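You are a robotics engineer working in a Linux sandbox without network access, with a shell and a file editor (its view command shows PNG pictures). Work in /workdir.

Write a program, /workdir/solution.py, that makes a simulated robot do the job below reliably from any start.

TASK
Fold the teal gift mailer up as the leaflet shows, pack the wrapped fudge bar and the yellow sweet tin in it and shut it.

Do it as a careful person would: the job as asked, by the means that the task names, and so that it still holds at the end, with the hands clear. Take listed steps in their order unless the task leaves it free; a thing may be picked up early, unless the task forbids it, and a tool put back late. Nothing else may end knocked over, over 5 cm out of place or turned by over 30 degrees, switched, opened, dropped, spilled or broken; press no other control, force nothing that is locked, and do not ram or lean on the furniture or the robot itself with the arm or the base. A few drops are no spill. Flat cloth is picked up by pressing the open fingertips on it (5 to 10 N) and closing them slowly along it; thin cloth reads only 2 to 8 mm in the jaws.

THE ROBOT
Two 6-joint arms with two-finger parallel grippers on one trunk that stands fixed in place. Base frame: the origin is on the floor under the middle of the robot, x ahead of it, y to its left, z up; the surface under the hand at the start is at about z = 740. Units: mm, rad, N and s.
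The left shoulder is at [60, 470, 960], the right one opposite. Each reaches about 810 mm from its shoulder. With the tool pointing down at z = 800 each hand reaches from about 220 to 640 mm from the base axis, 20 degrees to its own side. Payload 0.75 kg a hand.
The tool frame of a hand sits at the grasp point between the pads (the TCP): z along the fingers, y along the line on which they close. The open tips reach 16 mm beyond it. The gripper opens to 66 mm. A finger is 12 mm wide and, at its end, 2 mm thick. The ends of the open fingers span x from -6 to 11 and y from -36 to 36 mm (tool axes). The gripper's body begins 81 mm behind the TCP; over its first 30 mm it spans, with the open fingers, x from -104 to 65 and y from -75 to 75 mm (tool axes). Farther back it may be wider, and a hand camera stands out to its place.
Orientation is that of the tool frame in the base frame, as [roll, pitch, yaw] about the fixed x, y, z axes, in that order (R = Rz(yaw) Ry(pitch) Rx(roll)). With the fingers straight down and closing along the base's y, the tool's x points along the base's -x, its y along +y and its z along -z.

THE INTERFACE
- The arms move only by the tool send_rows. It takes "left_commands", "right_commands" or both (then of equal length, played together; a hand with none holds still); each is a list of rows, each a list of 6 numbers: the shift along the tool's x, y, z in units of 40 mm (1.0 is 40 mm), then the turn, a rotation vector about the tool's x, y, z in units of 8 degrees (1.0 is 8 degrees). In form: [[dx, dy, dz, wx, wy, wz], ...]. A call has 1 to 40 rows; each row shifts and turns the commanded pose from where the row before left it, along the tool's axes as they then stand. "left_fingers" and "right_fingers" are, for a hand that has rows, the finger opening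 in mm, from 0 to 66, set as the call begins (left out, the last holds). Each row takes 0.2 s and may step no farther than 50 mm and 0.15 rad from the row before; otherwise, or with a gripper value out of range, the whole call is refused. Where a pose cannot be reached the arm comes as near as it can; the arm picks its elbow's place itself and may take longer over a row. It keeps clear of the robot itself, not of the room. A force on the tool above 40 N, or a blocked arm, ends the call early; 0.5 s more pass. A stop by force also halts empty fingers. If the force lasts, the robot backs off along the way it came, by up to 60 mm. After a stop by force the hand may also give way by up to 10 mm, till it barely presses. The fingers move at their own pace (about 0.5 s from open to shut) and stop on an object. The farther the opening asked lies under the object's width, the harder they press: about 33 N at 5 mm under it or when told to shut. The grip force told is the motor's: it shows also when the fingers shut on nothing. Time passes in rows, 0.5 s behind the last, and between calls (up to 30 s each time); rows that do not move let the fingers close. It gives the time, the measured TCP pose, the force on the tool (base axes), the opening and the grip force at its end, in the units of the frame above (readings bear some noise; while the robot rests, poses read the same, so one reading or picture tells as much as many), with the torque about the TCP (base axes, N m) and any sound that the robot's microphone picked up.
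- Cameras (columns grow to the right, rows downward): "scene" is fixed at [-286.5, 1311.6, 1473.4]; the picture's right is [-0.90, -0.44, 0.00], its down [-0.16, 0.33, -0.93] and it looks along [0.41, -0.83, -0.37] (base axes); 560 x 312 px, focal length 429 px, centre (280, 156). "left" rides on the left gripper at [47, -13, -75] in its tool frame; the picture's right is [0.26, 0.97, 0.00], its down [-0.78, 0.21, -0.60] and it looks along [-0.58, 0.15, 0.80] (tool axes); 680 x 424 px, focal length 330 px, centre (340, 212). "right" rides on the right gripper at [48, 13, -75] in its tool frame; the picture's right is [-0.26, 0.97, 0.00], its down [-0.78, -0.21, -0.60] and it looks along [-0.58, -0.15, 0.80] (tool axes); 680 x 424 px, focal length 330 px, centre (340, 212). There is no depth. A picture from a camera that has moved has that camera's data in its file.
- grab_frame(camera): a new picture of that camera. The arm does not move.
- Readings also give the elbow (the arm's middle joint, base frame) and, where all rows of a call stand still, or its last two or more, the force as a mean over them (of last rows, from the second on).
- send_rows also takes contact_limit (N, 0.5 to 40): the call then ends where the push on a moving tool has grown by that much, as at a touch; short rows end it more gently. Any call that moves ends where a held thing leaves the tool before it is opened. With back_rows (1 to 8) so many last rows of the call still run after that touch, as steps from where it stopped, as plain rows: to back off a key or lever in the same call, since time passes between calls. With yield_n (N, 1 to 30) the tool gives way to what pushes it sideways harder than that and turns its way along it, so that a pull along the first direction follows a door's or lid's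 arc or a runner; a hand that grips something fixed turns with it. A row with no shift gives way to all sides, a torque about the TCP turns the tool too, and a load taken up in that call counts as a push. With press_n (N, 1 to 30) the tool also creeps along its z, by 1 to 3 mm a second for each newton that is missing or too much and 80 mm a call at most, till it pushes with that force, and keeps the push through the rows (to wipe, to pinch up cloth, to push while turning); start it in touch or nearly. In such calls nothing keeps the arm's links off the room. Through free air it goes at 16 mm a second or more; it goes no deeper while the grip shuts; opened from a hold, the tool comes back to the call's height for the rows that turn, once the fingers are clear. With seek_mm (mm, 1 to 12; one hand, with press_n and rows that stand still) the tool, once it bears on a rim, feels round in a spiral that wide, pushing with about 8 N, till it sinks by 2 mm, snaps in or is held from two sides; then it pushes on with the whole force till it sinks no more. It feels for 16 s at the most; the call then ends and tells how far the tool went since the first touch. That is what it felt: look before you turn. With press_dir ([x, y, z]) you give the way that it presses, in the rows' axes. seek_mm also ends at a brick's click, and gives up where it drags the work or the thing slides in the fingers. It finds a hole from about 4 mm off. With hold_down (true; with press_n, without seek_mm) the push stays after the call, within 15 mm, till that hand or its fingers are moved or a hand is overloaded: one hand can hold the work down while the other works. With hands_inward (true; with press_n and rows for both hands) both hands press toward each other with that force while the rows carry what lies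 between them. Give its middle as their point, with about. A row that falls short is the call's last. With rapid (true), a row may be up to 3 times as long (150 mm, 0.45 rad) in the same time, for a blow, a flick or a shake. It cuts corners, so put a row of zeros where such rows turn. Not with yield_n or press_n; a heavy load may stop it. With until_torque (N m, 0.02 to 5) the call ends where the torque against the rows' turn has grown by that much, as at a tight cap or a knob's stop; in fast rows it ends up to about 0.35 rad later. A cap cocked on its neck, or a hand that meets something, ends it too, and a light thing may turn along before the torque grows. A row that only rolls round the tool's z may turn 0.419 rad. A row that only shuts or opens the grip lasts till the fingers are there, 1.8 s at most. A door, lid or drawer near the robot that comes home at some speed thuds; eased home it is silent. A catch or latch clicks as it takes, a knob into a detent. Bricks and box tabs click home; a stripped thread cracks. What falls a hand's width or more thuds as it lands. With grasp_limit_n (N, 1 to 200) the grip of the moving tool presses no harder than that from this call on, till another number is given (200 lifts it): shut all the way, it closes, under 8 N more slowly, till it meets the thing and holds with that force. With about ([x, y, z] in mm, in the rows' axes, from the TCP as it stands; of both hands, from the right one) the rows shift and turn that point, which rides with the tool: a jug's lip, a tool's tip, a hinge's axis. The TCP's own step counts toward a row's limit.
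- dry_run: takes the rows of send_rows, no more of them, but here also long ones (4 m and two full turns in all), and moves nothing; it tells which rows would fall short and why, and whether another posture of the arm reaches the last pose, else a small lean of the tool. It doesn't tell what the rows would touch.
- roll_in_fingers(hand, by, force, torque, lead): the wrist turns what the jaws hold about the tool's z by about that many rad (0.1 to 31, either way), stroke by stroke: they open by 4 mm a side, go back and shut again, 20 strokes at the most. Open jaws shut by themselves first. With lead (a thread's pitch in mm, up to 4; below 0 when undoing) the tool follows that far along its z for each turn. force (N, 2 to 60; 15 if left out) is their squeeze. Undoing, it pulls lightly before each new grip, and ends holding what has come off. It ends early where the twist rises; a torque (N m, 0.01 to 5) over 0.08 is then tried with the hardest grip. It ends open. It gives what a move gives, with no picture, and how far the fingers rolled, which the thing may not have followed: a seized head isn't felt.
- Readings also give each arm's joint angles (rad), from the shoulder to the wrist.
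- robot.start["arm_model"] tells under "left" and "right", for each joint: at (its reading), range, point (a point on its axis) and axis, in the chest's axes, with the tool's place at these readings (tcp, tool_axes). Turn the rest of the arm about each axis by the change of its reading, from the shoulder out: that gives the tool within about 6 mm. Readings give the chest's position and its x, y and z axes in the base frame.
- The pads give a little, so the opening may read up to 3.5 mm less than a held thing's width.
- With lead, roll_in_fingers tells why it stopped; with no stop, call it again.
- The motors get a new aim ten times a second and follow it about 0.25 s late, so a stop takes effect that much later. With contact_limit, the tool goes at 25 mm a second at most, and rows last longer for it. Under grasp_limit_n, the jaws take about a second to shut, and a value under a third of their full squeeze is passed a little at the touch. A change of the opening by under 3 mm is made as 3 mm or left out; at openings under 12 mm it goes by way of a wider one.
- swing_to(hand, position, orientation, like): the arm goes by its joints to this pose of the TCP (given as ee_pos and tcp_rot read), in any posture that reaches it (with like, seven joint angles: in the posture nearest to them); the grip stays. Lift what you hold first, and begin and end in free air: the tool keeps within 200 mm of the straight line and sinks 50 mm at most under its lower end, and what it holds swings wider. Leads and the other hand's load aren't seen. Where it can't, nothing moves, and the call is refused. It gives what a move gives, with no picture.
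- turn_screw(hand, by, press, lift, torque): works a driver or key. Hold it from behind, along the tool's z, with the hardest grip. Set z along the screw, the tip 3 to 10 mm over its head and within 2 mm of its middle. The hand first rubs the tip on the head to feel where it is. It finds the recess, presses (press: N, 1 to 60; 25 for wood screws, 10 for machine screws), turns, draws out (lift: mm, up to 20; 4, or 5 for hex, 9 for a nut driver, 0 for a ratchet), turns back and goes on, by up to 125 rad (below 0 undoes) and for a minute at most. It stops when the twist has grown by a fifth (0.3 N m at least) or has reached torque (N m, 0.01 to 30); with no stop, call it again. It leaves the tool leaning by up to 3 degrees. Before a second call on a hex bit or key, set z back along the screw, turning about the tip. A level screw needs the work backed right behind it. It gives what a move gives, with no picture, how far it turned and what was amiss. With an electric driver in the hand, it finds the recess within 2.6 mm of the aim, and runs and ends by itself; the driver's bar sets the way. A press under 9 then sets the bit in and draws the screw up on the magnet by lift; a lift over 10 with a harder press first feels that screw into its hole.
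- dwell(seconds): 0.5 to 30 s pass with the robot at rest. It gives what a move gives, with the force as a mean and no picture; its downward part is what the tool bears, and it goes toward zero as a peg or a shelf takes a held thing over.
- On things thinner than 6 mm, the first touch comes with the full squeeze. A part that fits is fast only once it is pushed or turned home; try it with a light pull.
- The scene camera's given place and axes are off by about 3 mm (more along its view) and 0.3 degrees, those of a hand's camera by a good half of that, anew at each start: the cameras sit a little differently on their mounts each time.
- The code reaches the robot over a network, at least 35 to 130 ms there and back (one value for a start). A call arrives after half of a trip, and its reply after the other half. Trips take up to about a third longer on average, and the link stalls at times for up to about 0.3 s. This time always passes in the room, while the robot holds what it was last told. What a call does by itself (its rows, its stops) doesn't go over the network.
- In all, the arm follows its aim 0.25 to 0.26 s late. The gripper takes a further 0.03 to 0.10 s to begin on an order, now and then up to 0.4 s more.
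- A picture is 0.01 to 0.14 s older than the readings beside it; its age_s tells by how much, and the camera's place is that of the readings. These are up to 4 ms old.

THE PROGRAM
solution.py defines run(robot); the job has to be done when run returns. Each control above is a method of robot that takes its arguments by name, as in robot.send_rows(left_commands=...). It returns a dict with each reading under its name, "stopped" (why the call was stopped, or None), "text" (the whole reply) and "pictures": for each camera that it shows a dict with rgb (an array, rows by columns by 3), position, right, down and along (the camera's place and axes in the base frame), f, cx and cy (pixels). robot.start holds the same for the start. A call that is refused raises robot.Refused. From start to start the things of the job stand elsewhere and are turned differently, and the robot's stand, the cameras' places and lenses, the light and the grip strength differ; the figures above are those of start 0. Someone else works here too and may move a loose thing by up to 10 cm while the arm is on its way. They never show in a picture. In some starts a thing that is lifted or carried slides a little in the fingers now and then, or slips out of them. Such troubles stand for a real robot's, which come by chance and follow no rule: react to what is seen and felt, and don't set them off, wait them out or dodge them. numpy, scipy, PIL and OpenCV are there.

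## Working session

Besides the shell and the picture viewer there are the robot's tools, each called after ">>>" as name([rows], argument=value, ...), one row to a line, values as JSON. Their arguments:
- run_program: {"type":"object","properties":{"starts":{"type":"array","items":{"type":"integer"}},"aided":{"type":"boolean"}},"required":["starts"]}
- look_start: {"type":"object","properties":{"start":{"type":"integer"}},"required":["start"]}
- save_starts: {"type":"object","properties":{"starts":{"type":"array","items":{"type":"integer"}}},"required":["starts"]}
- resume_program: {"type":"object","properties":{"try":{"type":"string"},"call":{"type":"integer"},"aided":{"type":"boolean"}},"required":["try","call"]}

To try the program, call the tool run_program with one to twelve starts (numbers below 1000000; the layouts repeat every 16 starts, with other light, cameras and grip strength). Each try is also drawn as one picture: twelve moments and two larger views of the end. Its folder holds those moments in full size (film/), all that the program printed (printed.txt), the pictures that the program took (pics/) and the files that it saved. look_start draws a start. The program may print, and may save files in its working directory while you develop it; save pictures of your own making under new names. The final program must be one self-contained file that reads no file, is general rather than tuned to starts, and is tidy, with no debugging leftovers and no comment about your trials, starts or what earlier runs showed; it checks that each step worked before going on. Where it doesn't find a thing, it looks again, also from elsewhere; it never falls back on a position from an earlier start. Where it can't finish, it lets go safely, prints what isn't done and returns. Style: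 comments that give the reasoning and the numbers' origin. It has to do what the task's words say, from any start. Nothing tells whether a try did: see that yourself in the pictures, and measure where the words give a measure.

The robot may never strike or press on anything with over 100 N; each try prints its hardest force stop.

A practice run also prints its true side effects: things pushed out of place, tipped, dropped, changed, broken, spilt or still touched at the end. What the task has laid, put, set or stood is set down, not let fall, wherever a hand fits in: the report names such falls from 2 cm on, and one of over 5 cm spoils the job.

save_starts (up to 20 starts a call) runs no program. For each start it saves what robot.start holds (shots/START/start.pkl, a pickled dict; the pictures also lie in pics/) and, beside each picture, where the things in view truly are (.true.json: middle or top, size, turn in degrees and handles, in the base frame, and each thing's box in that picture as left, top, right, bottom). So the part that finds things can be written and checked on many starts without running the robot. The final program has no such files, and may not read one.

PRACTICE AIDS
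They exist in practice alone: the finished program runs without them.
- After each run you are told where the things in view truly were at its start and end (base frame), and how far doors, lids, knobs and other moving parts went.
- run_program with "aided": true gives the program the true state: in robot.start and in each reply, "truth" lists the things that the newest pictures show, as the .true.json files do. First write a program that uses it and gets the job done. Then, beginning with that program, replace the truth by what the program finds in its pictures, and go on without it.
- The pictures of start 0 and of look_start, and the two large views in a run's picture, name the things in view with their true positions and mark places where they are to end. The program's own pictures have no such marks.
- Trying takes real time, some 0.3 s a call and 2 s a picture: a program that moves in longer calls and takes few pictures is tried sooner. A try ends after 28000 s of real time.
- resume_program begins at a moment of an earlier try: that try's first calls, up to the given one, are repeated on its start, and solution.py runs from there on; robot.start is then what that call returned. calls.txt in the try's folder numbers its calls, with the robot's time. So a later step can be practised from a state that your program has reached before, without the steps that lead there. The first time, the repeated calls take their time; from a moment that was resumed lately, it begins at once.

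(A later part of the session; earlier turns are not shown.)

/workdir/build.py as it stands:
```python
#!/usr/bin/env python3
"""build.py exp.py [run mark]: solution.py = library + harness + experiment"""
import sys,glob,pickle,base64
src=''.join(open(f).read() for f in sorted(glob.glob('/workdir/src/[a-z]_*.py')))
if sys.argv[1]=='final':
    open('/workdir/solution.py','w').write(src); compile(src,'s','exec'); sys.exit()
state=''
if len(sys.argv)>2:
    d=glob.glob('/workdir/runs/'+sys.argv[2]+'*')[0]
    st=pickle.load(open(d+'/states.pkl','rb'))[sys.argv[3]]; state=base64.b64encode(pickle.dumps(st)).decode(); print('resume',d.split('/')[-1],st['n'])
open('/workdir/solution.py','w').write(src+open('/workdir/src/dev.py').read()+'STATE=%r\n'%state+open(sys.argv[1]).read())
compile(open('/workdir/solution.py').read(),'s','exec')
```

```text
truly, at the end (base frame, mm): teal gift mailer middle [345.0, 90.0, 741.0], turned -85.0 degrees; teal gift mailer left wall top middle [337.0, 175.0, 803.0], turned to 89.9 degrees (shut 90.0, open 0.0); teal gift mailer left lid wing middle [339.0, 162.0, 778.0], turned to 103.0 degrees (shut 90.0, open 0.0); teal gift mailer left outer wall middle [337.0, 178.0, 772.0], turned to 89.5 degrees (shut 90.0, open 0.0); teal gift mailer lid middle [345.0, 90.0, 800.0], turned to 91.4 degrees (shut 90.0, open 0.0); teal gift mailer front wall middle [291.0, 85.0, 772.0], turned to 89.3 degrees (shut 90.0, open 0.0); teal gift mailer tuck flap middle [294.0, 86.0, 771.0], turned to 88.2 degrees (shut 90.0, open 0.0); teal gift mailer back wall middle [397.0, 95.0, 772.0], turned to 91.1 degrees (shut 90.0, open 0.0); teal gift mailer right wall top middle [352.0, 5.0, 802.0], turned to 93.9 degrees (shut 90.0, open 0.0); teal gift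 mailer right inner wall middle [352.0, 9.0, 772.0], turned to 85.5 degrees (shut 90.0, open 0.0); teal gift mailer right outer wall middle [352.0, 2.0, 772.0], turned to 89.6 degrees (shut 90.0, open 0.0); leaflet middle [621.0, -547.0, 873.0], turned -98.0 degrees
truly, parts that move: teal gift mailer left lid wing turns from 90 (shut) to 0 (open) degrees: 0 at the start, -14 to 172 on the way, 103 at the end; teal gift mailer left back ear turns from 90 (shut) to 0 (open) degrees: 0 at the start, -41.4 to 157.5 on the way, 89.5 at the end; teal gift mailer left inner wall turns from 90 (shut) to 0 (open) degrees: 0 at the start, -0.2 to 113.9 on the way, 89.4 at the end; teal gift mailer left wall top turns from 90 (shut) to 0 (open) degrees: 0 at the start, -0.1 to 99.7 on the way, 89.9 at the end; teal gift mailer left outer wall turns from 90 (shut) to 0 (open) degrees: -0 at the start, -0 to 90.4 on the way, 89.5 at the end; teal gift mailer front wall turns from 90 (shut) to 0 (open) degrees: 0 at the start, 0 to 153.2 on the way, 89.3 at the end; teal gift mailer lid turns from 90 (shut) to 0 (open) degrees: -0 at the start, -57.1 to 91.4 on the way, 91.4 at the end; teal gift mailer back wall turns from 90 (shut) to 0 (open) degrees: -0 at the start, -0 to 152.5 on the way, 91.1 at the end
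The mailer is folded, packed and shut.

start 106: the program ran to its end; ended at 1078 s after 472 calls; force stops 1, the hardest at 40 N; side effects: none; picture: runs/064_start106/film.png
truly, at the start (base frame, mm): teal gift mailer middle [269.0, -87.0, 741.0], turned -93.0 degrees; wrapped fudge bar middle [333.0, 211.0, 749.0], turned 22.0 degrees; teal gift mailer inside top [273.0, -87.0, 743.0], turned -93.0 degrees; yellow sweet tin middle [429.0, 111.0, 749.0], turned 6.0 degrees; teal gift mailer back wall middle [353.0, -91.0, 741.0], turned to -0.0 degrees (shut 90.0, open 0.0); teal gift mailer right back ear middle [347.0, -199.0, 741.0], turned to 0.0 degrees (shut 90.0, open 0.0); teal gift mailer left inner wall middle [277.0, 99.0, 741.0], turned to 0.0 degrees (shut 90.0, open 0.0); teal gift mailer right outer wall middle [264.0, -206.0, 741.0], turned to -0.0 degrees (shut 90.0, open 0.0); teal gift mailer lid middle [435.0, -94.0, 741.0], turned to -0.0 degrees (shut 90.0, open 0.0); teal gift mailer right lid wing middle [431.0, -193.0, 741.0], turned to 0.0 degrees (shut 90.0, open 0.0); teal gift mailer right wall top middle [262.0, -239.0, 741.0], turned to 0.0 degrees (shut 90.0, open 0.0); teal gift mailer left wall top middle [276.0, 66.0, 741.0], turned to 0.0 degrees (shut 90.0, open 0.0); teal gift mailer front wall middle [185.0, -83.0, 741.0], turned to -0.0 degrees (shut 90.0, open 0.0); teal gift mailer right inner wall middle [261.0, -273.0, 741.0], turned to 0.0 degrees (shut 90.0, open 0.0); teal gift mailer left back ear middle [356.0, 18.0, 741.0], turned to 0.0 degrees (shut 90.0, open 0.0); teal gift mailer right front ear middle [182.0, -191.0, 741.0], turned to -0.0 degrees (shut 90.0, open 0.0)
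truly, at the end (base frame, mm): teal gift mailer middle [388.0, 87.0, 741.0], turned -95.0 degrees; teal gift mailer left wall top middle [395.0, 172.0, 803.0], turned to 86.2 degrees (shut 90.0, open 0.0); teal gift mailer left lid wing middle [395.0, 159.0, 778.0], turned to 103.2 degrees (shut 90.0, open 0.0); teal gift mailer lid middle [388.0, 87.0, 800.0], turned to 91.3 degrees (shut 90.0, open 0.0); teal gift mailer left outer wall middle [396.0, 175.0, 772.0], turned to 89.6 degrees (shut 90.0, open 0.0); teal gift mailer left inner wall middle [395.0, 168.0, 773.0], turned to 93.2 degrees (shut 90.0, open 0.0); teal gift mailer front wall middle [334.0, 92.0, 772.0], turned to 89.2 degrees (shut 90.0, open 0.0); teal gift mailer tuck flap middle [337.0, 92.0, 771.0], turned to 88.3 degrees (shut 90.0, open 0.0); teal gift mailer back wall middle [440.0, 83.0, 772.0], turned to 91.2 degrees (shut 90.0, open 0.0); teal gift mailer right wall top middle [380.0, 2.0, 802.0], turned to 93.9 degrees (shut 90.0, open 0.0); teal gift mailer right inner wall middle [380.0, 6.0, 772.0], turned to 85.5 degrees (shut 90.0, open 0.0); teal gift mailer right outer wall middle [380.0, -1.0, 772.0], turned to 89.6 degrees (shut 90.0, open 0.0); leaflet middle [579.0, -583.0, 873.0], turned -79.0 degrees
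truly, parts that move: teal gift mailer back wall turns from 90 (shut) to 0 (open) degrees: -0 at the start, -0 to 151 on the way, 91.2 at the end; teal gift mailer right back ear turns from 90 (shut) to 0 (open) degrees: 0 at the start, -35.8 to 162.1 on the way, 89.5 at the end; teal gift mailer left inner wall turns from 90 (shut) to 0 (open) degrees: 0 at the start, 0 to 121.8 on the way, 93.2 at the end; teal gift mailer right outer wall turns from 90 (shut) to 0 (open) degrees: -0 at the start, -0 to 90.4 on the way, 89.6 at the end; teal gift mailer lid turns from 90 (shut) to 0 (open) degrees: -0 at the start, -55.2 to 91.3 on the way, 91.3 at the end; teal gift mailer right lid wing turns from 90 (shut) to 0 (open) degrees: 0 at the start, 0 to 172 on the way, 89 at the end; teal gift mailer right wall top turns from 90 (shut) to 0 (open) degrees: 0 at the start, -0.2 to 98.7 on the way, 93.9 at the end; teal gift mailer left wall top turns from 90 (shut) to 0 (open) degrees: 0 at the start, -0.1 to 99.7 on the way, 86.2 at the end
The mailer is folded, packed and shut.

start 107: the program ran to its end; ended at 1085 s after 468 calls; force stops 0; side effects: none; picture: runs/064_start107/film.png
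truly, at the start (base frame, mm): teal gift mailer middle [287.0, -144.0, 741.0], turned -103.0 degrees; wrapped fudge bar middle [329.0, 167.0, 749.0], turned 12.0 degrees; teal gift mailer inside top [291.0, -145.0, 743.0], turned -103.0 degrees; yellow sweet tin middle [569.0, 105.0, 749.0], turned -5.0 degrees; teal gift mailer left inner wall middle [330.0, 37.0, 741.0], turned to 0.0 degrees (shut 90.0, open 0.0); teal gift mailer left wall top middle [322.0, 4.0, 741.0], turned to 0.0 degrees (shut 90.0, open 0.0); teal gift mailer left outer wall middle [314.0, -29.0, 741.0], turned to -0.0 degrees (shut 90.0, open 0.0); teal gift mailer back wall middle [369.0, -164.0, 741.0], turned to -0.0 degrees (shut 90.0, open 0.0); teal gift mailer left back ear middle [392.0, -58.0, 741.0], turned to 0.0 degrees (shut 90.0, open 0.0); teal gift mailer right outer wall middle [259.0, -260.0, 741.0], turned to -0.0 degrees (shut 90.0, open 0.0); teal gift mailer right back ear middle [342.0, -269.0, 741.0], turned to 0.0 degrees (shut 90.0, open 0.0); teal gift mailer front wall middle [205.0, -125.0, 741.0], turned to -0.0 degrees (shut 90.0, open 0.0); teal gift mailer left front ear middle [232.0, -20.0, 741.0], turned to -0.0 degrees (shut 90.0, open 0.0); teal gift mailer right wall top middle [251.0, -293.0, 741.0], turned to 0.0 degrees (shut 90.0, open 0.0); teal gift mailer right front ear middle [181.0, -231.0, 741.0], turned to -0.0 degrees (shut 90.0, open 0.0); teal gift mailer lid middle [449.0, -183.0, 741.0], turned to -0.0 degrees (shut 90.0, open 0.0)
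truly, at the end (base frame, mm): teal gift mailer middle [386.0, 83.0, 741.0], turned -95.0 degrees; teal gift mailer left wall top middle [394.0, 168.0, 803.0], turned to 87.7 degrees (shut 90.0, open 0.0); teal gift mailer left front ear middle [364.0, 170.0, 771.0], turned to 89.5 degrees (shut 90.0, open 0.0); teal gift mailer left lid wing middle [394.0, 154.0, 779.0], turned to 103.2 degrees (shut 90.0, open 0.0); teal gift mailer lid middle [387.0, 83.0, 800.0], turned to 91.3 degrees (shut 90.0, open 0.0); teal gift mailer left outer wall middle [395.0, 171.0, 772.0], turned to 89.5 degrees (shut 90.0, open 0.0); teal gift mailer left inner wall middle [394.0, 164.0, 773.0], turned to 91.7 degrees (shut 90.0, open 0.0); teal gift mailer front wall middle [333.0, 88.0, 772.0], turned to 89.2 degrees (shut 90.0, open 0.0); teal gift mailer tuck flap middle [336.0, 88.0, 771.0], turned to 88.3 degrees (shut 90.0, open 0.0); teal gift mailer right wall top middle [378.0, -2.0, 803.0], turned to 85.7 degrees (shut 90.0, open 0.0); teal gift mailer back wall middle [439.0, 78.0, 772.0], turned to 91.2 degrees (shut 90.0, open 0.0); teal gift mailer right lid wing middle [380.0, 7.0, 778.0], turned to 91.3 degrees (shut 90.0, open 0.0); teal gift mailer right inner wall middle [379.0, 2.0, 773.0], turned to 93.6 degrees (shut 90.0, open 0.0); leaflet middle [540.0, -551.0, 873.0], turned -101.0 degrees; teal gift mailer right outer wall middle [378.0, -5.0, 772.0], turned to 89.6 degrees (shut 90.0, open 0.0)
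truly, parts that move: teal gift mailer left inner wall turns from 90 (shut) to 0 (open) degrees: 0 at the start, 0 to 115.1 on the way, 91.7 at the end; teal gift mailer left wall top turns from 90 (shut) to 0 (open) degrees: 0 at the start, -0.1 to 99.7 on the way, 87.7 at the end; teal gift mailer left outer wall turns from 90 (shut) to 0 (open) degrees: -0 at the start, -0 to 90.4 on the way, 89.5 at the end; teal gift mailer back wall turns from 90 (shut) to 0 (open) degrees: -0 at the start, -0 to 150.3 on the way, 91.2 at the end; teal gift mailer left back ear turns from 90 (shut) to 0 (open) degrees: 0 at the start, -33.5 to 156.6 on the way, 89.5 at the end; teal gift mailer right outer wall turns from 90 (shut) to 0 (open) degrees: -0 at the start, -0 to 90.4 on the way, 89.6 at the end; teal gift mailer right back ear turns from 90 (shut) to 0 (open) degrees: 0 at the start, -33.5 to 157.6 on the way, 89.5 at the end; teal gift mailer front wall turns from 90 (shut) to 0 (open) degrees: -0 at the start, -0 to 151.6 on the way, 89.2 at the end
The mailer is folded, packed and shut.

start 108: the program ran to its end; ended at 1035 s after 448 calls; force stops 0; side effects: none; picture: runs/064_start108/film.png
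truly, at the start (base frame, mm): teal gift mailer middle [349.0, -175.0, 741.0], turned -76.0 degrees; wrapped fudge bar middle [269.0, 102.0, 749.0], turned 1.0 degrees; teal gift mailer inside top [352.0, -174.0, 743.0], turned -76.0 degrees; yellow sweet tin middle [557.0, 113.0, 749.0], turned -1.0 degrees; teal gift mailer right inner wall middle [395.0, -355.0, 741.0], turned to 0.0 degrees (shut 90.0, open 0.0); teal gift mailer right wall top middle [386.0, -323.0, 741.0], turned to 0.0 degrees (shut 90.0, open 0.0); teal gift mailer right back ear middle [455.0, -259.0, 741.0], turned to 0.0 degrees (shut 90.0, open 0.0); teal gift mailer right outer wall middle [378.0, -290.0, 741.0], turned to -0.0 degrees (shut 90.0, open 0.0); teal gift mailer right lid wing middle [535.0, -230.0, 741.0], turned to 0.0 degrees (shut 90.0, open 0.0); teal gift mailer right front ear middle [295.0, -300.0, 741.0], turned to -0.0 degrees (shut 90.0, open 0.0); leaflet middle [621.0, -557.0, 873.0], turned -91.0 degrees; teal gift mailer back wall middle [430.0, -154.0, 741.0], turned to -0.0 degrees (shut 90.0, open 0.0); teal gift mailer left inner wall middle [302.0, 6.0, 741.0], turned to 0.0 degrees (shut 90.0, open 0.0); teal gift mailer left wall top middle [311.0, -27.0, 741.0], turned to 0.0 degrees (shut 90.0, open 0.0); teal gift mailer lid middle [510.0, -133.0, 741.0], turned to -0.0 degrees (shut 90.0, open 0.0); teal gift mailer left outer wall middle [319.0, -59.0, 741.0], turned to -0.0 degrees (shut 90.0, open 0.0)
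truly, at the end (base frame, mm): teal gift mailer middle [381.0, 92.0, 741.0], turned -94.0 degrees; teal gift mailer left wall top middle [387.0, 177.0, 803.0], turned to 87.2 degrees (shut 90.0, open 0.0); teal gift mailer left lid wing middle [387.0, 164.0, 779.0], turned to 103.2 degrees (shut 90.0, open 0.0); teal gift mailer lid middle [381.0, 92.0, 800.0], turned to 91.1 degrees (shut 90.0, open 0.0); teal gift mailer left outer wall middle [388.0, 180.0, 772.0], turned to 89.5 degrees (shut 90.0, open 0.0); teal gift mailer left inner wall middle [387.0, 173.0, 773.0], turned to 92.1 degrees (shut 90.0, open 0.0); teal gift mailer front wall middle [327.0, 96.0, 772.0], turned to 89.2 degrees (shut 90.0, open 0.0); teal gift mailer tuck flap middle [330.0, 96.0, 771.0], turned to 88.5 degrees (shut 90.0, open 0.0); teal gift mailer right wall top middle [375.0, 7.0, 803.0], turned to 86.0 degrees (shut 90.0, open 0.0); teal gift mailer back wall middle [434.0, 88.0, 772.0], turned to 91.2 degrees (shut 90.0, open 0.0); teal gift mailer right inner wall middle [375.0, 11.0, 773.0], turned to 93.3 degrees (shut 90.0, open 0.0); teal gift mailer right outer wall middle [374.0, 4.0, 772.0], turned to 89.6 degrees (shut 90.0, open 0.0); leaflet middle [621.0, -557.0, 873.0], turned -91.0 degrees
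truly, parts that move: teal gift mailer right inner wall turns from 90 (shut) to 0 (open) degrees: 0 at the start, -0.1 to 123.1 on the way, 93.3 at the end; teal gift mailer right wall top turns from 90 (shut) to 0 (open) degrees: 0 at the start, -0.1 to 95.1 on the way, 86 at the end; teal gift mailer right back ear turns from 90 (shut) to 0 (open) degrees: 0 at the start, -25.5 to 159.1 on the way, 89.5 at the end; teal gift mailer right outer wall turns from 90 (shut) to 0 (open) degrees: -0 at the start, -0 to 90.4 on the way, 89.6 at the end; teal gift mailer right lid wing turns from 90 (shut) to 0 (open) degrees: 0 at the start, 0 to 172 on the way, 92.6 at the end; teal gift mailer right front ear turns from 90 (shut) to 0 (open) degrees: -0 at the start, -48.7 to 155.5 on the way, 89.5 at the end; teal gift mailer back wall turns from 90 (shut) to 0 (open) degrees: -0 at the start, -0 to 147.4 on the way, 91.2 at the end; teal gift mailer left inner wall turns from 90 (shut) to 0 (open) degrees: 0 at the start, -0.1 to 118.5 on the way, 92.1 at the end
The mailer is folded, packed and shut.

start 109: the program ran to its end; ended at 1082 s after 475 calls; force stops 0; side effects: none; picture: runs/064_start109/film.png
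truly, at the start (base frame, mm): teal gift mailer middle [327.0, -157.0, 741.0], turned -77.0 degrees; wrapped fudge bar middle [303.0, 149.0, 749.0], turned 3.0 degrees; teal gift mailer inside top [331.0, -156.0, 743.0], turned -77.0 degrees; yellow sweet tin middle [497.0, 104.0, 749.0], turned 19.0 degrees; teal gift mailer left inner wall middle [285.0, 24.0, 741.0], turned to 0.0 degrees (shut 90.0, open 0.0); teal gift mailer left wall top middle [293.0, -8.0, 741.0], turned to 0.0 degrees (shut 90.0, open 0.0); teal gift mailer left back ear middle [383.0, -33.0, 741.0], turned to 0.0 degrees (shut 90.0, open 0.0); teal gift mailer right outer wall middle [354.0, -273.0, 741.0], turned to -0.0 degrees (shut 90.0, open 0.0); teal gift mailer left outer wall middle [300.0, -41.0, 741.0], turned to -0.0 degrees (shut 90.0, open 0.0); teal gift mailer back wall middle [409.0, -138.0, 741.0], turned to -0.0 degrees (shut 90.0, open 0.0); teal gift mailer right back ear middle [432.0, -244.0, 741.0], turned to 0.0 degrees (shut 90.0, open 0.0); teal gift mailer right wall top middle [361.0, -306.0, 741.0], turned to 0.0 degrees (shut 90.0, open 0.0); teal gift mailer front wall middle [245.0, -176.0, 741.0], turned to 0.0 degrees (shut 90.0, open 0.0); teal gift mailer right front ear middle [271.0, -281.0, 741.0], turned to -0.0 degrees (shut 90.0, open 0.0); teal gift mailer left lid wing middle [467.0, -23.0, 741.0], turned to 0.0 degrees (shut 90.0, open 0.0); teal gift mailer right inner wall middle [369.0, -338.0, 741.0], turned to 0.0 degrees (shut 90.0, open 0.0)
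truly, at the end (base frame, mm): teal gift mailer left wall top middle [381.0, 175.0, 803.0], turned to 87.4 degrees (shut 90.0, open 0.0); teal gift mailer left lid wing middle [382.0, 164.0, 778.0], turned to 96.2 degrees (shut 90.0, open 0.0); teal gift mailer lid middle [377.0, 90.0, 800.0], turned to 91.3 degrees (shut 90.0, open 0.0); teal gift mailer left outer wall middle [381.0, 178.0, 772.0], turned to 89.5 degrees (shut 90.0, open 0.0); teal gift mailer left inner wall middle [381.0, 171.0, 773.0], turned to 91.9 degrees (shut 90.0, open 0.0); teal gift mailer front wall middle [323.0, 93.0, 772.0], turned to 89.2 degrees (shut 90.0, open 0.0); teal gift mailer tuck flap middle [326.0, 93.0, 771.0], turned to 88.3 degrees (shut 90.0, open 0.0); teal gift mailer back wall middle [429.0, 87.0, 772.0], turned to 91.2 degrees (shut 90.0, open 0.0); teal gift mailer right wall top middle [372.0, 5.0, 803.0], turned to 88.0 degrees (shut 90.0, open 0.0); teal gift mailer right lid wing middle [373.0, 13.0, 778.0], turned to 90.9 degrees (shut 90.0, open 0.0); teal gift mailer right front ear middle [342.0, 7.0, 771.0], turned to 89.5 degrees (shut 90.0, open 0.0); teal gift mailer right inner wall middle [372.0, 9.0, 773.0], turned to 91.4 degrees (shut 90.0, open 0.0); leaflet middle [533.0, -531.0, 873.0], turned -92.0 degrees; teal gift mailer right outer wall middle [372.0, 2.0, 772.0], turned to 89.5 degrees (shut 90.0, open 0.0)
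truly, parts that move: teal gift mailer left inner wall turns from 90 (shut) to 0 (open) degrees: 0 at the start, -0.1 to 121.1 on the way, 91.9 at the end; teal gift mailer left wall top turns from 90 (shut) to 0 (open) degrees: 0 at the start, 0 to 99.7 on the way, 87.4 at the end; teal gift mailer left back ear turns from 90 (shut) to 0 (open) degrees: 0 at the start, -26.7 to 154.9 on the way, 89.5 at the end; teal gift mailer right outer wall turns from 90 (shut) to 0 (open) degrees: -0 at the start, -0 to 90.4 on the way, 89.5 at the end; teal gift mailer left outer wall turns from 90 (shut) to 0 (open) degrees: -0 at the start, -0.1 to 90.4 on the way, 89.5 at the end; teal gift mailer back wall turns from 90 (shut) to 0 (open) degrees: -0 at the start, -0 to 147.9 on the way, 91.2 at the end; teal gift mailer right back ear turns from 90 (shut) to 0 (open) degrees: 0 at the start, -26.7 to 159.1 on the way, 89.8 at the end; teal gift mailer right wall top turns from 90 (shut) to 0 (open) degrees: 0 at the start, -0.1 to 97.6 on the way, 88 at the end
The mailer is folded, packed and shut.

start 110: the program ran to its end; ended at 1131 s after 514 calls; force stops 0; side effects: none; picture: runs/064_start110/film.png
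truly, at the start (base frame, mm): teal gift mailer middle [359.0, -160.0, 741.0], turned -118.0 degrees; wrapped fudge bar middle [295.0, 117.0, 749.0], turned 13.0 degrees; teal gift mailer inside top [362.0, -162.0, 743.0], turned -118.0 degrees; yellow sweet tin middle [490.0, 188.0, 749.0], turned -11.0 degrees; teal gift mailer back wall middle [433.0, -200.0, 741.0], turned to -0.0 degrees (shut 90.0, open 0.0); teal gift mailer front wall middle [285.0, -121.0, 741.0], turned to 0.0 degrees (shut 90.0, open 0.0); teal gift mailer right outer wall middle [303.0, -265.0, 741.0], turned to -0.0 degrees (shut 90.0, open 0.0); teal gift mailer right back ear middle [381.0, -295.0, 741.0], turned to 0.0 degrees (shut 90.0, open 0.0); teal gift mailer left outer wall middle [414.0, -55.0, 741.0], turned to -0.0 degrees (shut 90.0, open 0.0); teal gift mailer left back ear middle [482.0, -103.0, 741.0], turned to 0.0 degrees (shut 90.0, open 0.0); teal gift mailer lid middle [506.0, -238.0, 741.0], turned to -0.0 degrees (shut 90.0, open 0.0); teal gift mailer right wall top middle [287.0, -295.0, 741.0], turned to 0.0 degrees (shut 90.0, open 0.0); teal gift mailer left front ear middle [336.0, -26.0, 741.0], turned to -0.0 degrees (shut 90.0, open 0.0); teal gift mailer left wall top middle [430.0, -25.0, 741.0], turned to 0.0 degrees (shut 90.0, open 0.0); teal gift mailer right lid wing middle [459.0, -326.0, 741.0], turned to 0.0 degrees (shut 90.0, open 0.0); teal gift mailer left lid wing middle [552.0, -150.0, 741.0], turned to 0.0 degrees (shut 90.0, open 0.0)
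truly, at the end (base frame, mm): teal gift mailer left wall top middle [400.0, 172.0, 803.0], turned to 86.2 degrees (shut 90.0, open 0.0); teal gift mailer left lid wing middle [400.0, 159.0, 779.0], turned to 103.2 degrees (shut 90.0, open 0.0); teal gift mailer left outer wall middle [400.0, 176.0, 772.0], turned to 89.6 degrees (shut 90.0, open 0.0); teal gift mailer left inner wall middle [399.0, 169.0, 773.0], turned to 93.1 degrees (shut 90.0, open 0.0); teal gift mailer lid middle [395.0, 87.0, 800.0], turned to 91.1 degrees (shut 90.0, open 0.0); teal gift mailer front wall middle [341.0, 90.0, 772.0], turned to 89.2 degrees (shut 90.0, open 0.0); teal gift mailer tuck flap middle [344.0, 90.0, 771.0], turned to 88.5 degrees (shut 90.0, open 0.0); teal gift mailer back wall middle [448.0, 85.0, 772.0], turned to 91.2 degrees (shut 90.0, open 0.0); teal gift mailer right wall top middle [390.0, 2.0, 803.0], turned to 86.7 degrees (shut 90.0, open 0.0); teal gift mailer right lid wing middle [392.0, 11.0, 778.0], turned to 90.1 degrees (shut 90.0, open 0.0); teal gift mailer right front ear middle [360.0, 4.0, 771.0], turned to 89.5 degrees (shut 90.0, open 0.0); teal gift mailer right inner wall middle [390.0, 6.0, 773.0], turned to 92.6 degrees (shut 90.0, open 0.0); teal gift mailer right outer wall middle [390.0, -1.0, 772.0], turned to 89.6 degrees (shut 90.0, open 0.0); leaflet middle [530.0, -603.0, 873.0], turned -98.0 degrees
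truly, parts that move: teal gift mailer back wall turns from 90 (shut) to 0 (open) degrees: -0 at the start, -0 to 149.6 on the way, 91.2 at the end; teal gift mailer front wall turns from 90 (shut) to 0 (open) degrees: 0 at the start, 0 to 153 on the way, 89.2 at the end; teal gift mailer right outer wall turns from 90 (shut) to 0 (open) degrees: -0 at the start, -0 to 90.4 on the way, 89.6 at the end; teal gift mailer right back ear turns from 90 (shut) to 0 (open) degrees: 0 at the start, -31.2 to 159.6 on the way, 89.5 at the end; teal gift mailer left outer wall turns from 90 (shut) to 0 (open) degrees: -0 at the start, -0 to 90.4 on the way, 89.6 at the end; teal gift mailer left back ear turns from 90 (shut) to 0 (open) degrees: 0 at the start, -31.2 to 163.4 on the way, 89.5 at the end; teal gift mailer lid turns from 90 (shut) to 0 (open) degrees: -0 at the start, -55.3 to 91.4 on the way, 91.1 at the end; teal gift mailer right wall top turns from 90 (shut) to 0 (open) degrees: 0 at the start, -0.2 to 97.4 on the way, 86.7 at the end
The mailer is folded, packed and shut.

start 111: the program ran to its end; ended at 1141 s after 499 calls; force stops 0; side effects: none; picture: runs/064_start111/film.png
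truly, at the start (base frame, mm): teal gift mailer middle [388.0, -135.0, 741.0], turned -111.0 degrees; wrapped fudge bar middle [275.0, 212.0, 749.0], turned -3.0 degrees; teal gift mailer inside top [391.0, -137.0, 743.0], turned -111.0 degrees; yellow sweet tin middle [561.0, 72.0, 749.0], turned -17.0 degrees; teal gift mailer front wall middle [310.0, -105.0, 741.0], turned to 0.0 degrees (shut 90.0, open 0.0); teal gift mailer right front ear middle [271.0, -206.0, 741.0], turned to -0.0 degrees (shut 90.0, open 0.0); teal gift mailer right outer wall middle [344.0, -246.0, 741.0], turned to -0.0 degrees (shut 90.0, open 0.0); teal gift mailer right wall top middle [332.0, -278.0, 741.0], turned to 0.0 degrees (shut 90.0, open 0.0); teal gift mailer back wall middle [466.0, -166.0, 741.0], turned to -0.0 degrees (shut 90.0, open 0.0); teal gift mailer left front ear middle [350.0, -4.0, 741.0], turned to -0.0 degrees (shut 90.0, open 0.0); teal gift mailer right inner wall middle [320.0, -309.0, 741.0], turned to 0.0 degrees (shut 90.0, open 0.0); teal gift mailer right back ear middle [425.0, -266.0, 741.0], turned to 0.0 degrees (shut 90.0, open 0.0); teal gift mailer left inner wall middle [455.0, 38.0, 741.0], turned to 0.0 degrees (shut 90.0, open 0.0); teal gift mailer left outer wall middle [431.0, -25.0, 741.0], turned to -0.0 degrees (shut 90.0, open 0.0); teal gift mailer left wall top middle [443.0, 7.0, 741.0], turned to 0.0 degrees (shut 90.0, open 0.0); teal gift mailer left back ear middle [504.0, -64.0, 741.0], turned to 0.0 degrees (shut 90.0, open 0.0)
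truly, at the end (base frame, mm): teal gift mailer left wall top middle [391.0, 169.0, 803.0], turned to 88.0 degrees (shut 90.0, open 0.0); teal gift mailer left lid wing middle [392.0, 158.0, 778.0], turned to 98.3 degrees (shut 90.0, open 0.0); teal gift mailer left outer wall middle [391.0, 173.0, 772.0], turned to 89.5 degrees (shut 90.0, open 0.0); teal gift mailer left inner wall middle [391.0, 165.0, 773.0], turned to 91.4 degrees (shut 90.0, open 0.0); teal gift mailer lid middle [388.0, 84.0, 800.0], turned to 91.3 degrees (shut 90.0, open 0.0); teal gift mailer front wall middle [334.0, 86.0, 772.0], turned to 89.2 degrees (shut 90.0, open 0.0); teal gift mailer tuck flap middle [337.0, 86.0, 771.0], turned to 88.3 degrees (shut 90.0, open 0.0); teal gift mailer back wall middle [441.0, 82.0, 772.0], turned to 91.2 degrees (shut 90.0, open 0.0); teal gift mailer right wall top middle [384.0, -1.0, 802.0], turned to 93.7 degrees (shut 90.0, open 0.0); teal gift mailer right inner wall middle [384.0, 3.0, 772.0], turned to 85.7 degrees (shut 90.0, open 0.0); teal gift mailer right outer wall middle [384.0, -4.0, 772.0], turned to 89.6 degrees (shut 90.0, open 0.0); leaflet middle [549.0, -580.0, 873.0], turned -98.0 degrees
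truly, parts that move: teal gift mailer front wall turns from 90 (shut) to 0 (open) degrees: 0 at the start, 0 to 155.2 on the way, 89.2 at the end; teal gift mailer right front ear turns from 90 (shut) to 0 (open) degrees: -0 at the start, -59 to 152.6 on the way, 89.5 at the end; teal gift mailer right outer wall turns from 90 (shut) to 0 (open) degrees: -0 at the start, -0 to 90.4 on the way, 89.6 at the end; teal gift mailer right wall top turns from 90 (shut) to 0 (open) degrees: 0 at the start, -0.2 to 97.8 on the way, 93.7 at the end; teal gift mailer back wall turns from 90 (shut) to 0 (open) degrees: -0 at the start, -0 to 150.3 on the way, 91.2 at the end; teal gift mailer left front ear turns from 90 (shut) to 0 (open) degrees: -0 at the start, -59 to 161.8 on the way, 89.5 at the end; teal gift mailer right inner wall turns from 90 (shut) to 0 (open) degrees: 0 at the start, 0 to 104.9 on the way, 85.7 at the end; teal gift mailer right back ear turns from 90 (shut) to 0 (open) degrees: 0 at the start, -33.5 to 158.2 on the way, 89.5 at the end
The mailer is folded, packed and shut.
```

View /workdir/runs/064_start102/film.png

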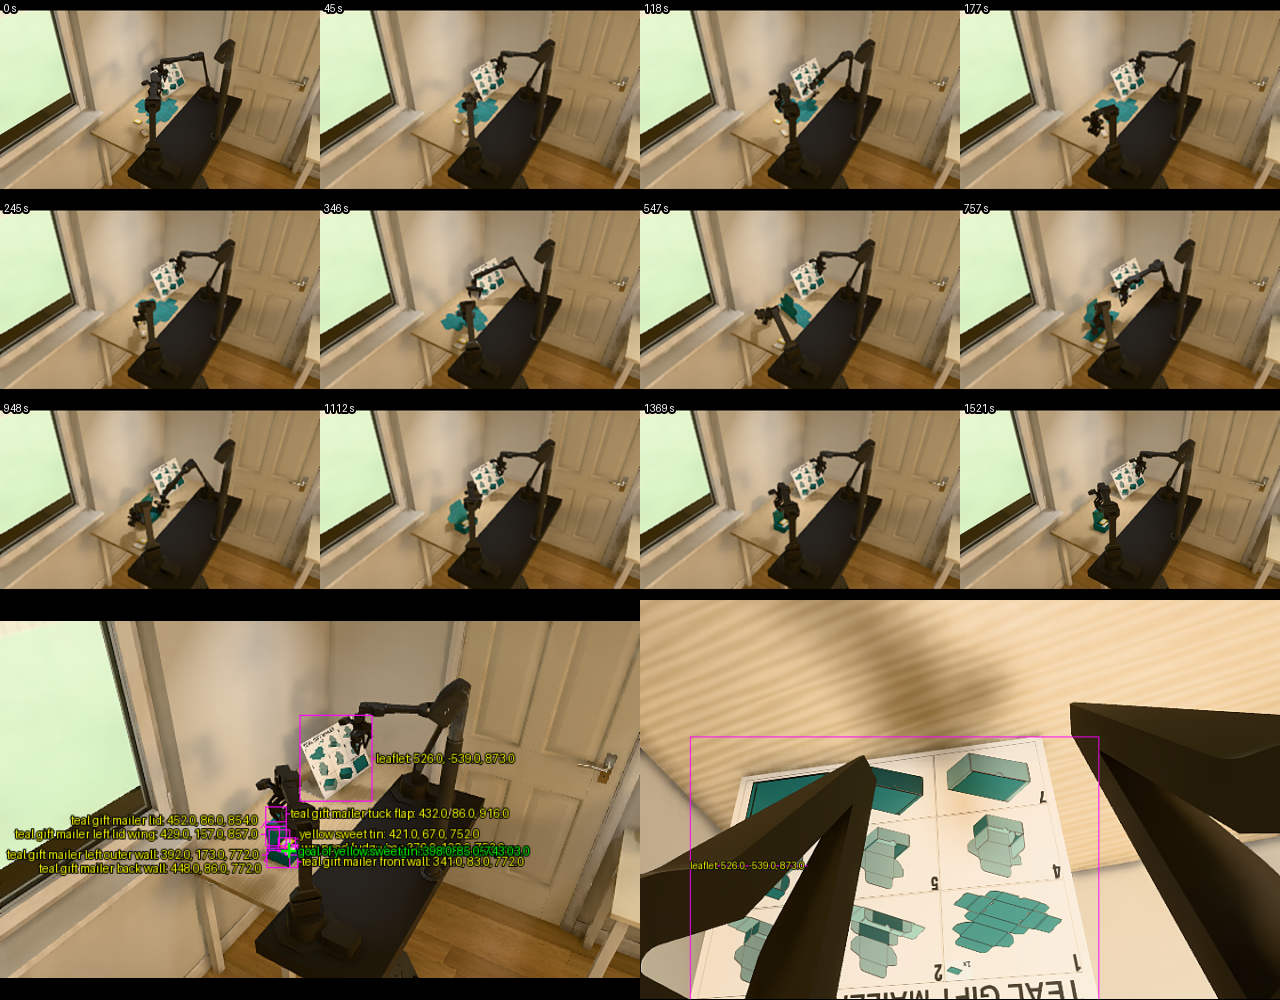

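```bash
cd /workdir; ls runs/064_start102 runs/064_start102/pics | head -120; head -5 runs/064_start102/calls.txt | cut -c1-300; for s in 101 102 105 106; do echo == $s; grep -a -i -n "stop" runs/064_start$s/calls.txt | cut -c1-250; done
```

```text
runs/064_start102:
calls.txt
film
film.png
pics
printed.txt
solution.py

runs/064_start102/pics:
000_left.json
000_left.png
000_right.json
000_right.png
000_scene.json
000_scene.png
003_right.json
003_right.png
006_right.json
006_right.png
009_right.json
009_right.png
011_right.json
011_right.png
014_right.json
014_right.png
016_right.json
016_right.png
019_right.json
019_right.png
021_right.json
021_right.png
026_left.json
026_left.png
028_left.json
028_left.png
031_left.json
031_left.png
033_left.json
033_left.png
036_left.json
036_left.png
038_left.json
038_left.png
041_left.json
041_left.png
045_right.json
045_right.png
048_right.json
048_right.png
050_right.json
050_right.png
053_right.json
053_right.png
055_right.json
055_right.png
058_right.json
058_right.png
060_right.json
060_right.png
063_right.json
063_right.png
067_left.json
067_left.png
069_left.json
069_left.png
071_left.json
071_left.png
074_left.json
074_left.png
076_left.json
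076_left.png
078_left.json
078_left.png
081_left.json
081_left.png
085_left.json
085_left.png
087_left.json
087_left.png
089_left.json
089_left.png
103_left.json
103_left.png
105_left.json
105_left.png
121_left.json
121_left.png
124_left.json
124_left.png
139_left.json
139_left.png
142_left.json
142_left.png
150_left.json
150_left.png
152_left.json
152_left.png
161_left.json
161_left.png
163_left.json
163_left.png
176_left.json
176_left.png
178_left.json
178_left.png
180_left.json
180_left.png
191_left.json
191_left.png
194_right.json
194_right.png
202_right.json
202_right.png
215_right.json
215_right.png
225_right.json
225_right.png
237_left.json
237_left.png
255_right.json
1 2.2 s send_rows
2 4.6 s send_rows
3 4.7 s grab_frame
4 9.7 s send_rows
5 9.7 s grab_frame
== 101
== 102
== 105
== 106
```

```bash
cd /workdir && mkdir -p bak/064 && cp src/*.py bak/064/ && cp solution.py bak/064/solution_final.py && ./build.py exp/all.py && cat src/dev.py exp/all.py && tail -150 runs/064_start102/calls.txt | awk '{printf "%s:%s:%s  ", $1,$2,substr($4,1,4)}'
```

```text
# ======== development harness
import pickle, copy, os
MOCK = False
CHEAT = False
LOG = []
def note(*a): LOG.append(' '.join(str(x) for x in a))
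np.set_printoptions(suppress=True, linewidth=200, precision=1)
SHORT = {'front wall':'FW','back wall':'BW','lid':'LID','tuck flap':'TF','outer wall':'O','wall top':'T','inner wall':'I','front ear':'FE','back ear':'BE','lid wing':'W'}
ORDER = 'FW BW LID TF lO lT lI lFE lBE lW rO rT rI rFE rBE rW'.split()
class Spy:
    """counts calls, keeps the state after each for resuming, logs the truth"""
    def __init__(s, robot, n=0):
        s.robot, s.start, s.Refused, s.n, s.states, s.rig, s.truth, s.log, s.pics = robot, robot.start, robot.Refused, n, {}, None, robot.start.get('truth'), [], []
    def __getattr__(s, name):
        f = getattr(s.robot, name)
        def call(**k):
            r = f(**k); s.n += 1
            if r.get('truth'): s.truth = r['truth']
            if r.get('stopped'): note('   STOP', s.n, r['stopped'][:150])
            for line in r['text'].splitlines():
                if any(w in line for w in ('sound', 'heard', 'short', 'click', 'thud', 'micro')): note('   ', s.n, line[:200])
            s.log.append((s.n, name, dict({a: b for a, b in r.items() if a not in ('pictures', 'text')}, cmd={h.name: (h.command.p, h.command.R, h.aim.copy(), h.way.copy(), h.sag.copy()) for h in s.rig.hands})))
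            return r
        return call
def angles(truth):
    out = {}
    for t in truth or []:
        if 'now' in t:
            n = t['name'].replace('teal gift mailer ', ''); p = ''
            if n.startswith(('left', 'right')): p, n = n[0], n.split(' ', 1)[1]
            out[p + SHORT[n]] = t['now']
    return out
def true_box(truth):
    m = [t for t in truth or [] if t['name'] == 'teal gift mailer']
    return m[0] if m else None
def say(rig, tag='', box=None, hands=()):
    s = rig.robot; a = angles(s.truth); m = true_box(s.truth)
    line = '%d %s' % (s.n, tag)
    for h in hands: line += ' %s%s e%s' % (h.name[0], (box.inv() @ h.tip().p).round().astype(int), (box.R.T @ h.error()).round().astype(int))
    seen = s.__dict__.setdefault('seen', {}); new = [k for k in ORDER if k in a and abs(a[k] - seen.get(k, 0)) > 1]; seen.update({k: a[k] for k in new})
    line += ' | ' + ' '.join('%s %.0f' % (k, a[k]) for k in new)
    if m: line += ' | %d,%d,%d' % (m['centre'][0], m['centre'][1], m['yaw'] + 90) + (' tilt %s' % m['tilt'] if m['tilt'] else '')
    note(line)
KEYS = {'FW':'front','BW':'back','LID':'lid','TF':'tuck'}
for _p,_s in (('l',1),('r',-1)):
    for _k,_n in (('O','outer'),('T','top'),('I','inner'),('FE','front ear'),('BE','back ear'),('W','wing')): KEYS[_p+_k]=(_n,_s)
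ALONG = {'front ear':-84,'back ear':84,'wing':166}
def short(n):
    n = n.replace('teal gift mailer ', ''); p = ''
    if n.startswith(('left', 'right')): p, n = n[0], n.split(' ', 1)[1]
    return p + SHORT[n]
def true_mailer(truth, last):
    """the true mailer in the true base frame"""
    m = last.folded({KEYS[k]: v for k, v in angles(truth).items()}); m.pose = flat(0,0,0); A=[];B=[]
    known = {KEYS[k] for k in angles(truth)} | {'floor'}
    for t in truth:
        if t['name']=='teal gift mailer': A.append((0,0)); B.append(t['centre'][:2]); yaw=t['yaw']+90
        elif 'pivot' in t:
            n=KEYS[short(t['name'])]; p=PANELS[n][0]; ok=True
            while p: ok&=p in known; p=PANELS[p][0]
            if ok: A.append(m.on(n,0,ALONG.get(n[0],0),-CARD/2)[:2]); B.append(t['pivot'][:2])
    if len(A)<3: return None
    A,B=np.array(A,float),np.array(B,float); a,b=A-A.mean(0),B-B.mean(0)
    yaw=np.degrees(np.arctan2((a[:,0]*b[:,1]-a[:,1]*b[:,0]).sum(),(a*b).sum()))
    m.pose=flat(*(B.mean(0)-rz(yaw)[:2,:2]@A.mean(0)),yaw); return m
def gauge(rig, pose):
    m = not MOCK and rig.robot.truth and true_mailer(rig.robot.truth, Mailer(pose))
    rig.right.gauge = pose @ m.pose.inv() if m else Pose((0,0,0), np.eye(3))
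    note('gauge', rig.right.gauge.p.round(1), round(rig.right.gauge.yaw(), 1))
def true_thing(rig, word):
    for log in rig.robot.log[::-1]+[(0,0,rig.robot.start)]:
        for t in log[2].get('truth') or []:
            if word.split()[0] in t['name']: return rig.right.gauge @ flat(*t['centre'][:2], t['yaw'])
DONE = dict(first=0, done=[])
def skipped(rig, what): return what in DONE['done']
def mark(rig, name, **extra):
    s = rig.robot; DONE['first'] = extra.get('first', DONE['first']); DONE['done'] = DONE['done'] + [name]; extra = dict(DONE)
    s.states[name] = copy.deepcopy(dict(n=s.n, hands=[{k: (dict(v.__dict__) if isinstance(v, (Pose, Chain)) else v) for k, v in h.__dict__.items()} for h in rig.hands], extra=dict(extra, box=rig.box, things=rig.things)))
    note('mark', name, s.n)
def plain(x):
    if isinstance(x, Pose): return {'__pose__': (x.p, x.R)}
    if isinstance(x, Hand): return x.name
    if isinstance(x, Mailer): return {'__mailer__': (plain(x.pose), x.angles)}
    if isinstance(x, dict): return {k: plain(v) for k, v in x.items()}
    if isinstance(x, (list, tuple)): return type(x)(plain(v) for v in x)
    return x
def unplain(x):
    if isinstance(x, dict) and '__mailer__' in x: return Mailer(unplain(x['__mailer__'][0]), x['__mailer__'][1])
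    if isinstance(x, dict): return Pose(*x['__pose__']) if '__pose__' in x else {k: unplain(v) for k, v in x.items()}
    if isinstance(x, (list, tuple)): return type(x)(unplain(v) for v in x)
    return x
def restore(robot, st):
    rig = Rig.__new__(Rig); rig.robot = Spy(robot, st['n']); hs = []
    for d in st['hands']:
        h = Hand.__new__(Hand)
        for k, v in d.items():
            if k == 'chain': c = Chain.__new__(Chain); c.__dict__.update(v); v = c
            elif isinstance(v, dict) and set(v) == {'p', 'R'}: v = Pose(v['p'], v['R'])
            setattr(h, k, v)
        hs.append(h)
    rig.left, rig.right = rig.hands = tuple(hs); rig.clicks = 0; extra = dict(st['extra']); rig.box = extra.pop('box', None); rig.things = extra.pop('things', {}); DONE['done'] = extra.pop('done', [])
    return rig, extra
final_run = run
def run(robot):
    import traceback, base64
    if STATE: rig, extra = restore(robot, unplain(pickle.loads(base64.b64decode(STATE))))
    else: rig, extra = Rig(Spy(robot)), {}
    rig.robot.rig = NOW['rig'] = rig
    try: experiment(rig, **extra)
    except Failed as e: note('FAILED', e, [(f.name, f.lineno) for f in traceback.extract_tb(e.__traceback__)][-5:]); print(LOG[-1])
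    except Exception: note(traceback.format_exc()[-1500:]); print(LOG[-1][-300:])
    print('tries', sum(l.startswith('==') for l in LOG), 'trouble', sum('TROUBLE' in l for l in LOG))
    open('log.txt', 'w').write('\n'.join(LOG) + '\n')
    pickle.dump(plain(SIGHTS), open('sights.pkl', 'wb'))
    pickle.dump(plain(rig.robot.states), open('states.pkl', 'wb'))
    pickle.dump((rig.robot.log, rig.robot.pics), open('log.pkl', 'wb'))
def dwell(rig, s):
    if not MOCK: rig.take(rig.robot.dwell(seconds=s))
def things(rig, box):
    if MOCK: return
    for t in rig.robot.truth or []:
        if 'fudge' in t['name'] or 'tin' in t['name']:
            p = box.pose.inv() @ rig.right.gauge @ Pose(t['centre'], rz(t['yaw'])); note('     ', t['name'][-3:], p.p.round(), round(p.yaw()), t.get('tilt'))
SIGHTS = []
def keep(v):
    if not hasattr(v, 'kept'): v.kept = dict(png=cv2.imencode('.png', v.pic['rgb'])[1], lens={k: v.pic[k] for k in ('f','cx','cy')}, camera=(v.camera.p, v.camera.R), hidden=cv2.imencode('.png', v.hidden)[1])
    return v.kept
def seen(rig, views, guesses, spread, x, wrong, sure):
    if MOCK: return
    m = rig.robot.truth and true_mailer(rig.robot.truth, mailer_of(x)); t = None
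    names = ['x','y','yaw'] + [{v: k for k, v in KEYS.items()}[n] for n in HINGES]
    if m:
        m.pose = rig.right.gauge @ m.pose; t = state_of(m)
    SIGHTS.append(dict(n=rig.robot.n, views=[keep(v) for v in views], guesses=guesses, spread=spread, x=x, truth=t, known=list(angles(rig.robot.truth))))
    note(rig.robot.n, 'seen', len(views), '%.3f' % wrong, ' '.join('%s %.0f' % (names[k], x[k]) + ('(%+.0f)' % (x[k]-t[k]) if m and (k < 3 or names[k] in SIGHTS[-1]['known']) else '') + ('?' if sure[k] > 5 else '') for k in range(19) if k < 3 or spread[k] > 5 or (m and abs(x[k]-t[k]) > 4)))
def noted(rig, view, found):
    if MOCK: return
    SIGHTS.append(dict(n=rig.robot.n, views=[keep(view)], found=found, true={w: true_thing(rig, w) for w in THINGS} if rig.robot.truth else None))
    for k, p in found.items():
        t = rig.robot.truth and true_thing(rig, k)
        note(rig.robot.n, 'spot', k, p.p[:2].round(), round(p.yaw()), *([(p.p - t.p)[:2].round(1), round((p.yaw() - t.yaw() + 90) % 180 - 90)] if t else []))
    if not found: note(rig.robot.n, 'spot none')

# ---- hooks round the program's own functions
import sys
NOW = {}
def hook(owner, name):
    def wrap(f):
        old = owner[name] if isinstance(owner, dict) else getattr(owner, name)
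        new = lambda *a, **k: f(old, *a, **k)
        owner.__setitem__(name, new) if isinstance(owner, dict) else setattr(owner, name, new)
        return f
    return wrap
G = globals()
@hook(Rig, 'move')
def _move(old, rig, paths, *a, **k):
    f = sys._getframe(2); names = []
    while f: names.append((f.f_code.co_name, f.f_lineno - f.f_code.co_firstlineno)); f = f.f_back
    names = [n for n in names if n[0] not in ('<lambda>', '_move', 'grip')]
    try: return old(rig, paths, *a, **k)
    finally:
        if names[0][0] != 'travel' or angles(rig.robot.truth) and any(abs(v - rig.robot.__dict__.get('seen', {}).get(n, 0)) > 3 for n, v in angles(rig.robot.truth).items()):
            who = names[0] if names[0][0] not in ('place', 'press', 'let_go', 'pinch', 'travel') else (names[1][0] + '.' + names[0][0], names[1][1])
            say(rig, '%s:%d' % who + ''.join(' o%.1f' % h.opening for h in paths if 0.5 < h.opening < 65), rig.box.pose if rig.box else flat(0, 0, 0), list(paths))
@hook(Failed, '__init__')
def _failed(old, self, what): note('TROUBLE', what); old(self, what)
@hook(G, 'until')
def _until(old, rig, what, actions, *a, **k):
    if skipped(rig, what): return
    old(rig, what, [lambda: note('==', what)] + actions, *a, **k); mark(rig, what)
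@hook(G, 'fit_mailer')
def _fit(old, views, guesses, spread):
    wrong, x, doubt = old(views, guesses, spread); seen(NOW['rig'], views, guesses, spread, x, wrong, np.sqrt(np.diag(doubt))); return wrong, x, doubt
@hook(G, 'take_view')
def _view(old, rig, hand): NOW['view'] = old(rig, hand); return NOW['view']
@hook(G, 'spot_things')
def _spot(old, rig, hand): found = old(rig, hand); noted(rig, NOW['view'], found); return found
@hook(G, 'calibrate')
def _cal(old, hands, views): out = old(hands, views); note('calibration', len(views), round(out[1], 1)); return out
@hook(G, 'pack')
def _pack(old, rig, *a):
    try: old(rig, *a)
    finally: things(rig, rig.box)
@hook(G, 'to_site')
def _site(old, rig, site, shift, turn):
    if shift != 10 or not skipped(rig, 'bending the tuck flap'): old(rig, site, shift, turn)
def job(rig, first=0, last=99):
    for i, (name, stage) in enumerate(STAGES):
        if first <= i <= last:
            if i: mark(rig, str(i), first=i)
            G[stage.__name__](rig)
            if not i: gauge(rig, rig.box.pose)
    travel(rig, {hand: parked(hand) for hand in rig.hands if not hand.holds})
def experiment(rig, first=0):
    job(rig, first)
    dwell(rig, 10); say(rig, 'end'); print('done', {k: round(v) for k, v in angles(rig.robot.truth).items()})
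524:1158.2:send  525:1158.2:grab  526:1164.4:send  527:1165.8:send  528:1166.5:send  529:1167.4:send  530:1170.8:send  531:1172.4:send  532:1173.8:send  533:1175.4:send  534:1181.4:send  535:1181.6:grab  536:1185.2:send  537:1185.3:grab  538:1189.2:send  539:1190.6:send  540:1191.4:send  541:1192.2:send  542:1195.9:send  543:1197.5:send  544:1198.9:send  545:1200.6:send  546:1204.7:send  547:1210.2:send  548:1210.3:grab  549:1212.5:send  550:1216.0:send  551:1216.1:grab  552:1223.3:send  553:1225.1:send  554:1226.5:send  555:1227.9:send  556:1233.0:send  557:1233.0:grab  558:1239.3:send  559:1240.7:send  560:1244.4:send  561:1246.0:send  562:1247.3:send  563:1249.0:send  564:1255.6:send  565:1255.7:grab  566:1258.2:send  567:1258.3:grab  568:1265.5:send  569:1266.9:send  570:1270.5:send  571:1272.1:send  572:1273.7:send  573:1275.3:send  574:1279.4:send  575:1284.9:send  576:1285.0:grab  577:1287.2:send  578:1290.8:send  579:1290.8:grab  580:1296.6:send  581:1298.4:send  582:1299.2:send  583:1300.6:send  584:1302.0:send  585:1307.1:send  586:1307.2:grab  587:1313.3:send  588:1314.7:send  589:1318.1:send  590:1319.7:send  591:1321.1:send  592:1322.7:send  593:1330.2:send  594:1330.3:grab  595:1332.9:send  596:1333.0:grab  597:1339.4:send  598:1340.8:send  599:1344.4:send  600:1346.0:send  601:1347.4:send  602:1349.0:send  603:1353.0:send  604:1359.0:send  605:1359.1:grab  606:1364.4:send  607:1364.5:grab  608:1368.7:send  609:1372.3:send  610:1372.4:grab  611:1378.2:send  612:1379.9:send  613:1380.9:send  614:1382.2:send  615:1384.2:send  616:1389.4:send  617:1389.5:grab  618:1395.4:send  619:1396.8:send  620:1397.6:send  621:1401.0:send  622:1402.6:send  623:1404.0:send  624:1405.7:send  625:1412.5:send  626:1412.5:grab  627:1415.5:send  628:1415.6:grab  629:1421.5:send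  630:1422.9:send  631:1426.8:send  632:1428.4:send  633:1429.8:send  634:1431.4:send  635:1435.3:send  636:1441.2:send  637:1441.3:grab  638:1443.6:send  639:1447.1:send  640:1447.2:grab  641:1452.7:send  642:1454.5:send  643:1455.9:send  644:1457.3:send  645:1462.4:send  646:1462.5:grab  647:1468.5:send  648:1470.0:send  649:1470.8:send  650:1474.3:send  651:1475.9:send  652:1477.3:send  653:1478.9:send  654:1485.7:send  655:1485.8:grab  656:1491.8:send  657:1493.2:send  658:1494.0:send  659:1494.8:send  660:1495.6:send  661:1499.5:send  662:1501.0:send  663:1502.4:send  664:1504.0:send  665:1507.9:send  666:1513.8:send  667:1513.8:grab  668:1514.9:send  669:1515.8:send  670:1516.7:send  671:1517.8:send  672:1519.8:send  673:1520.8:send  
```

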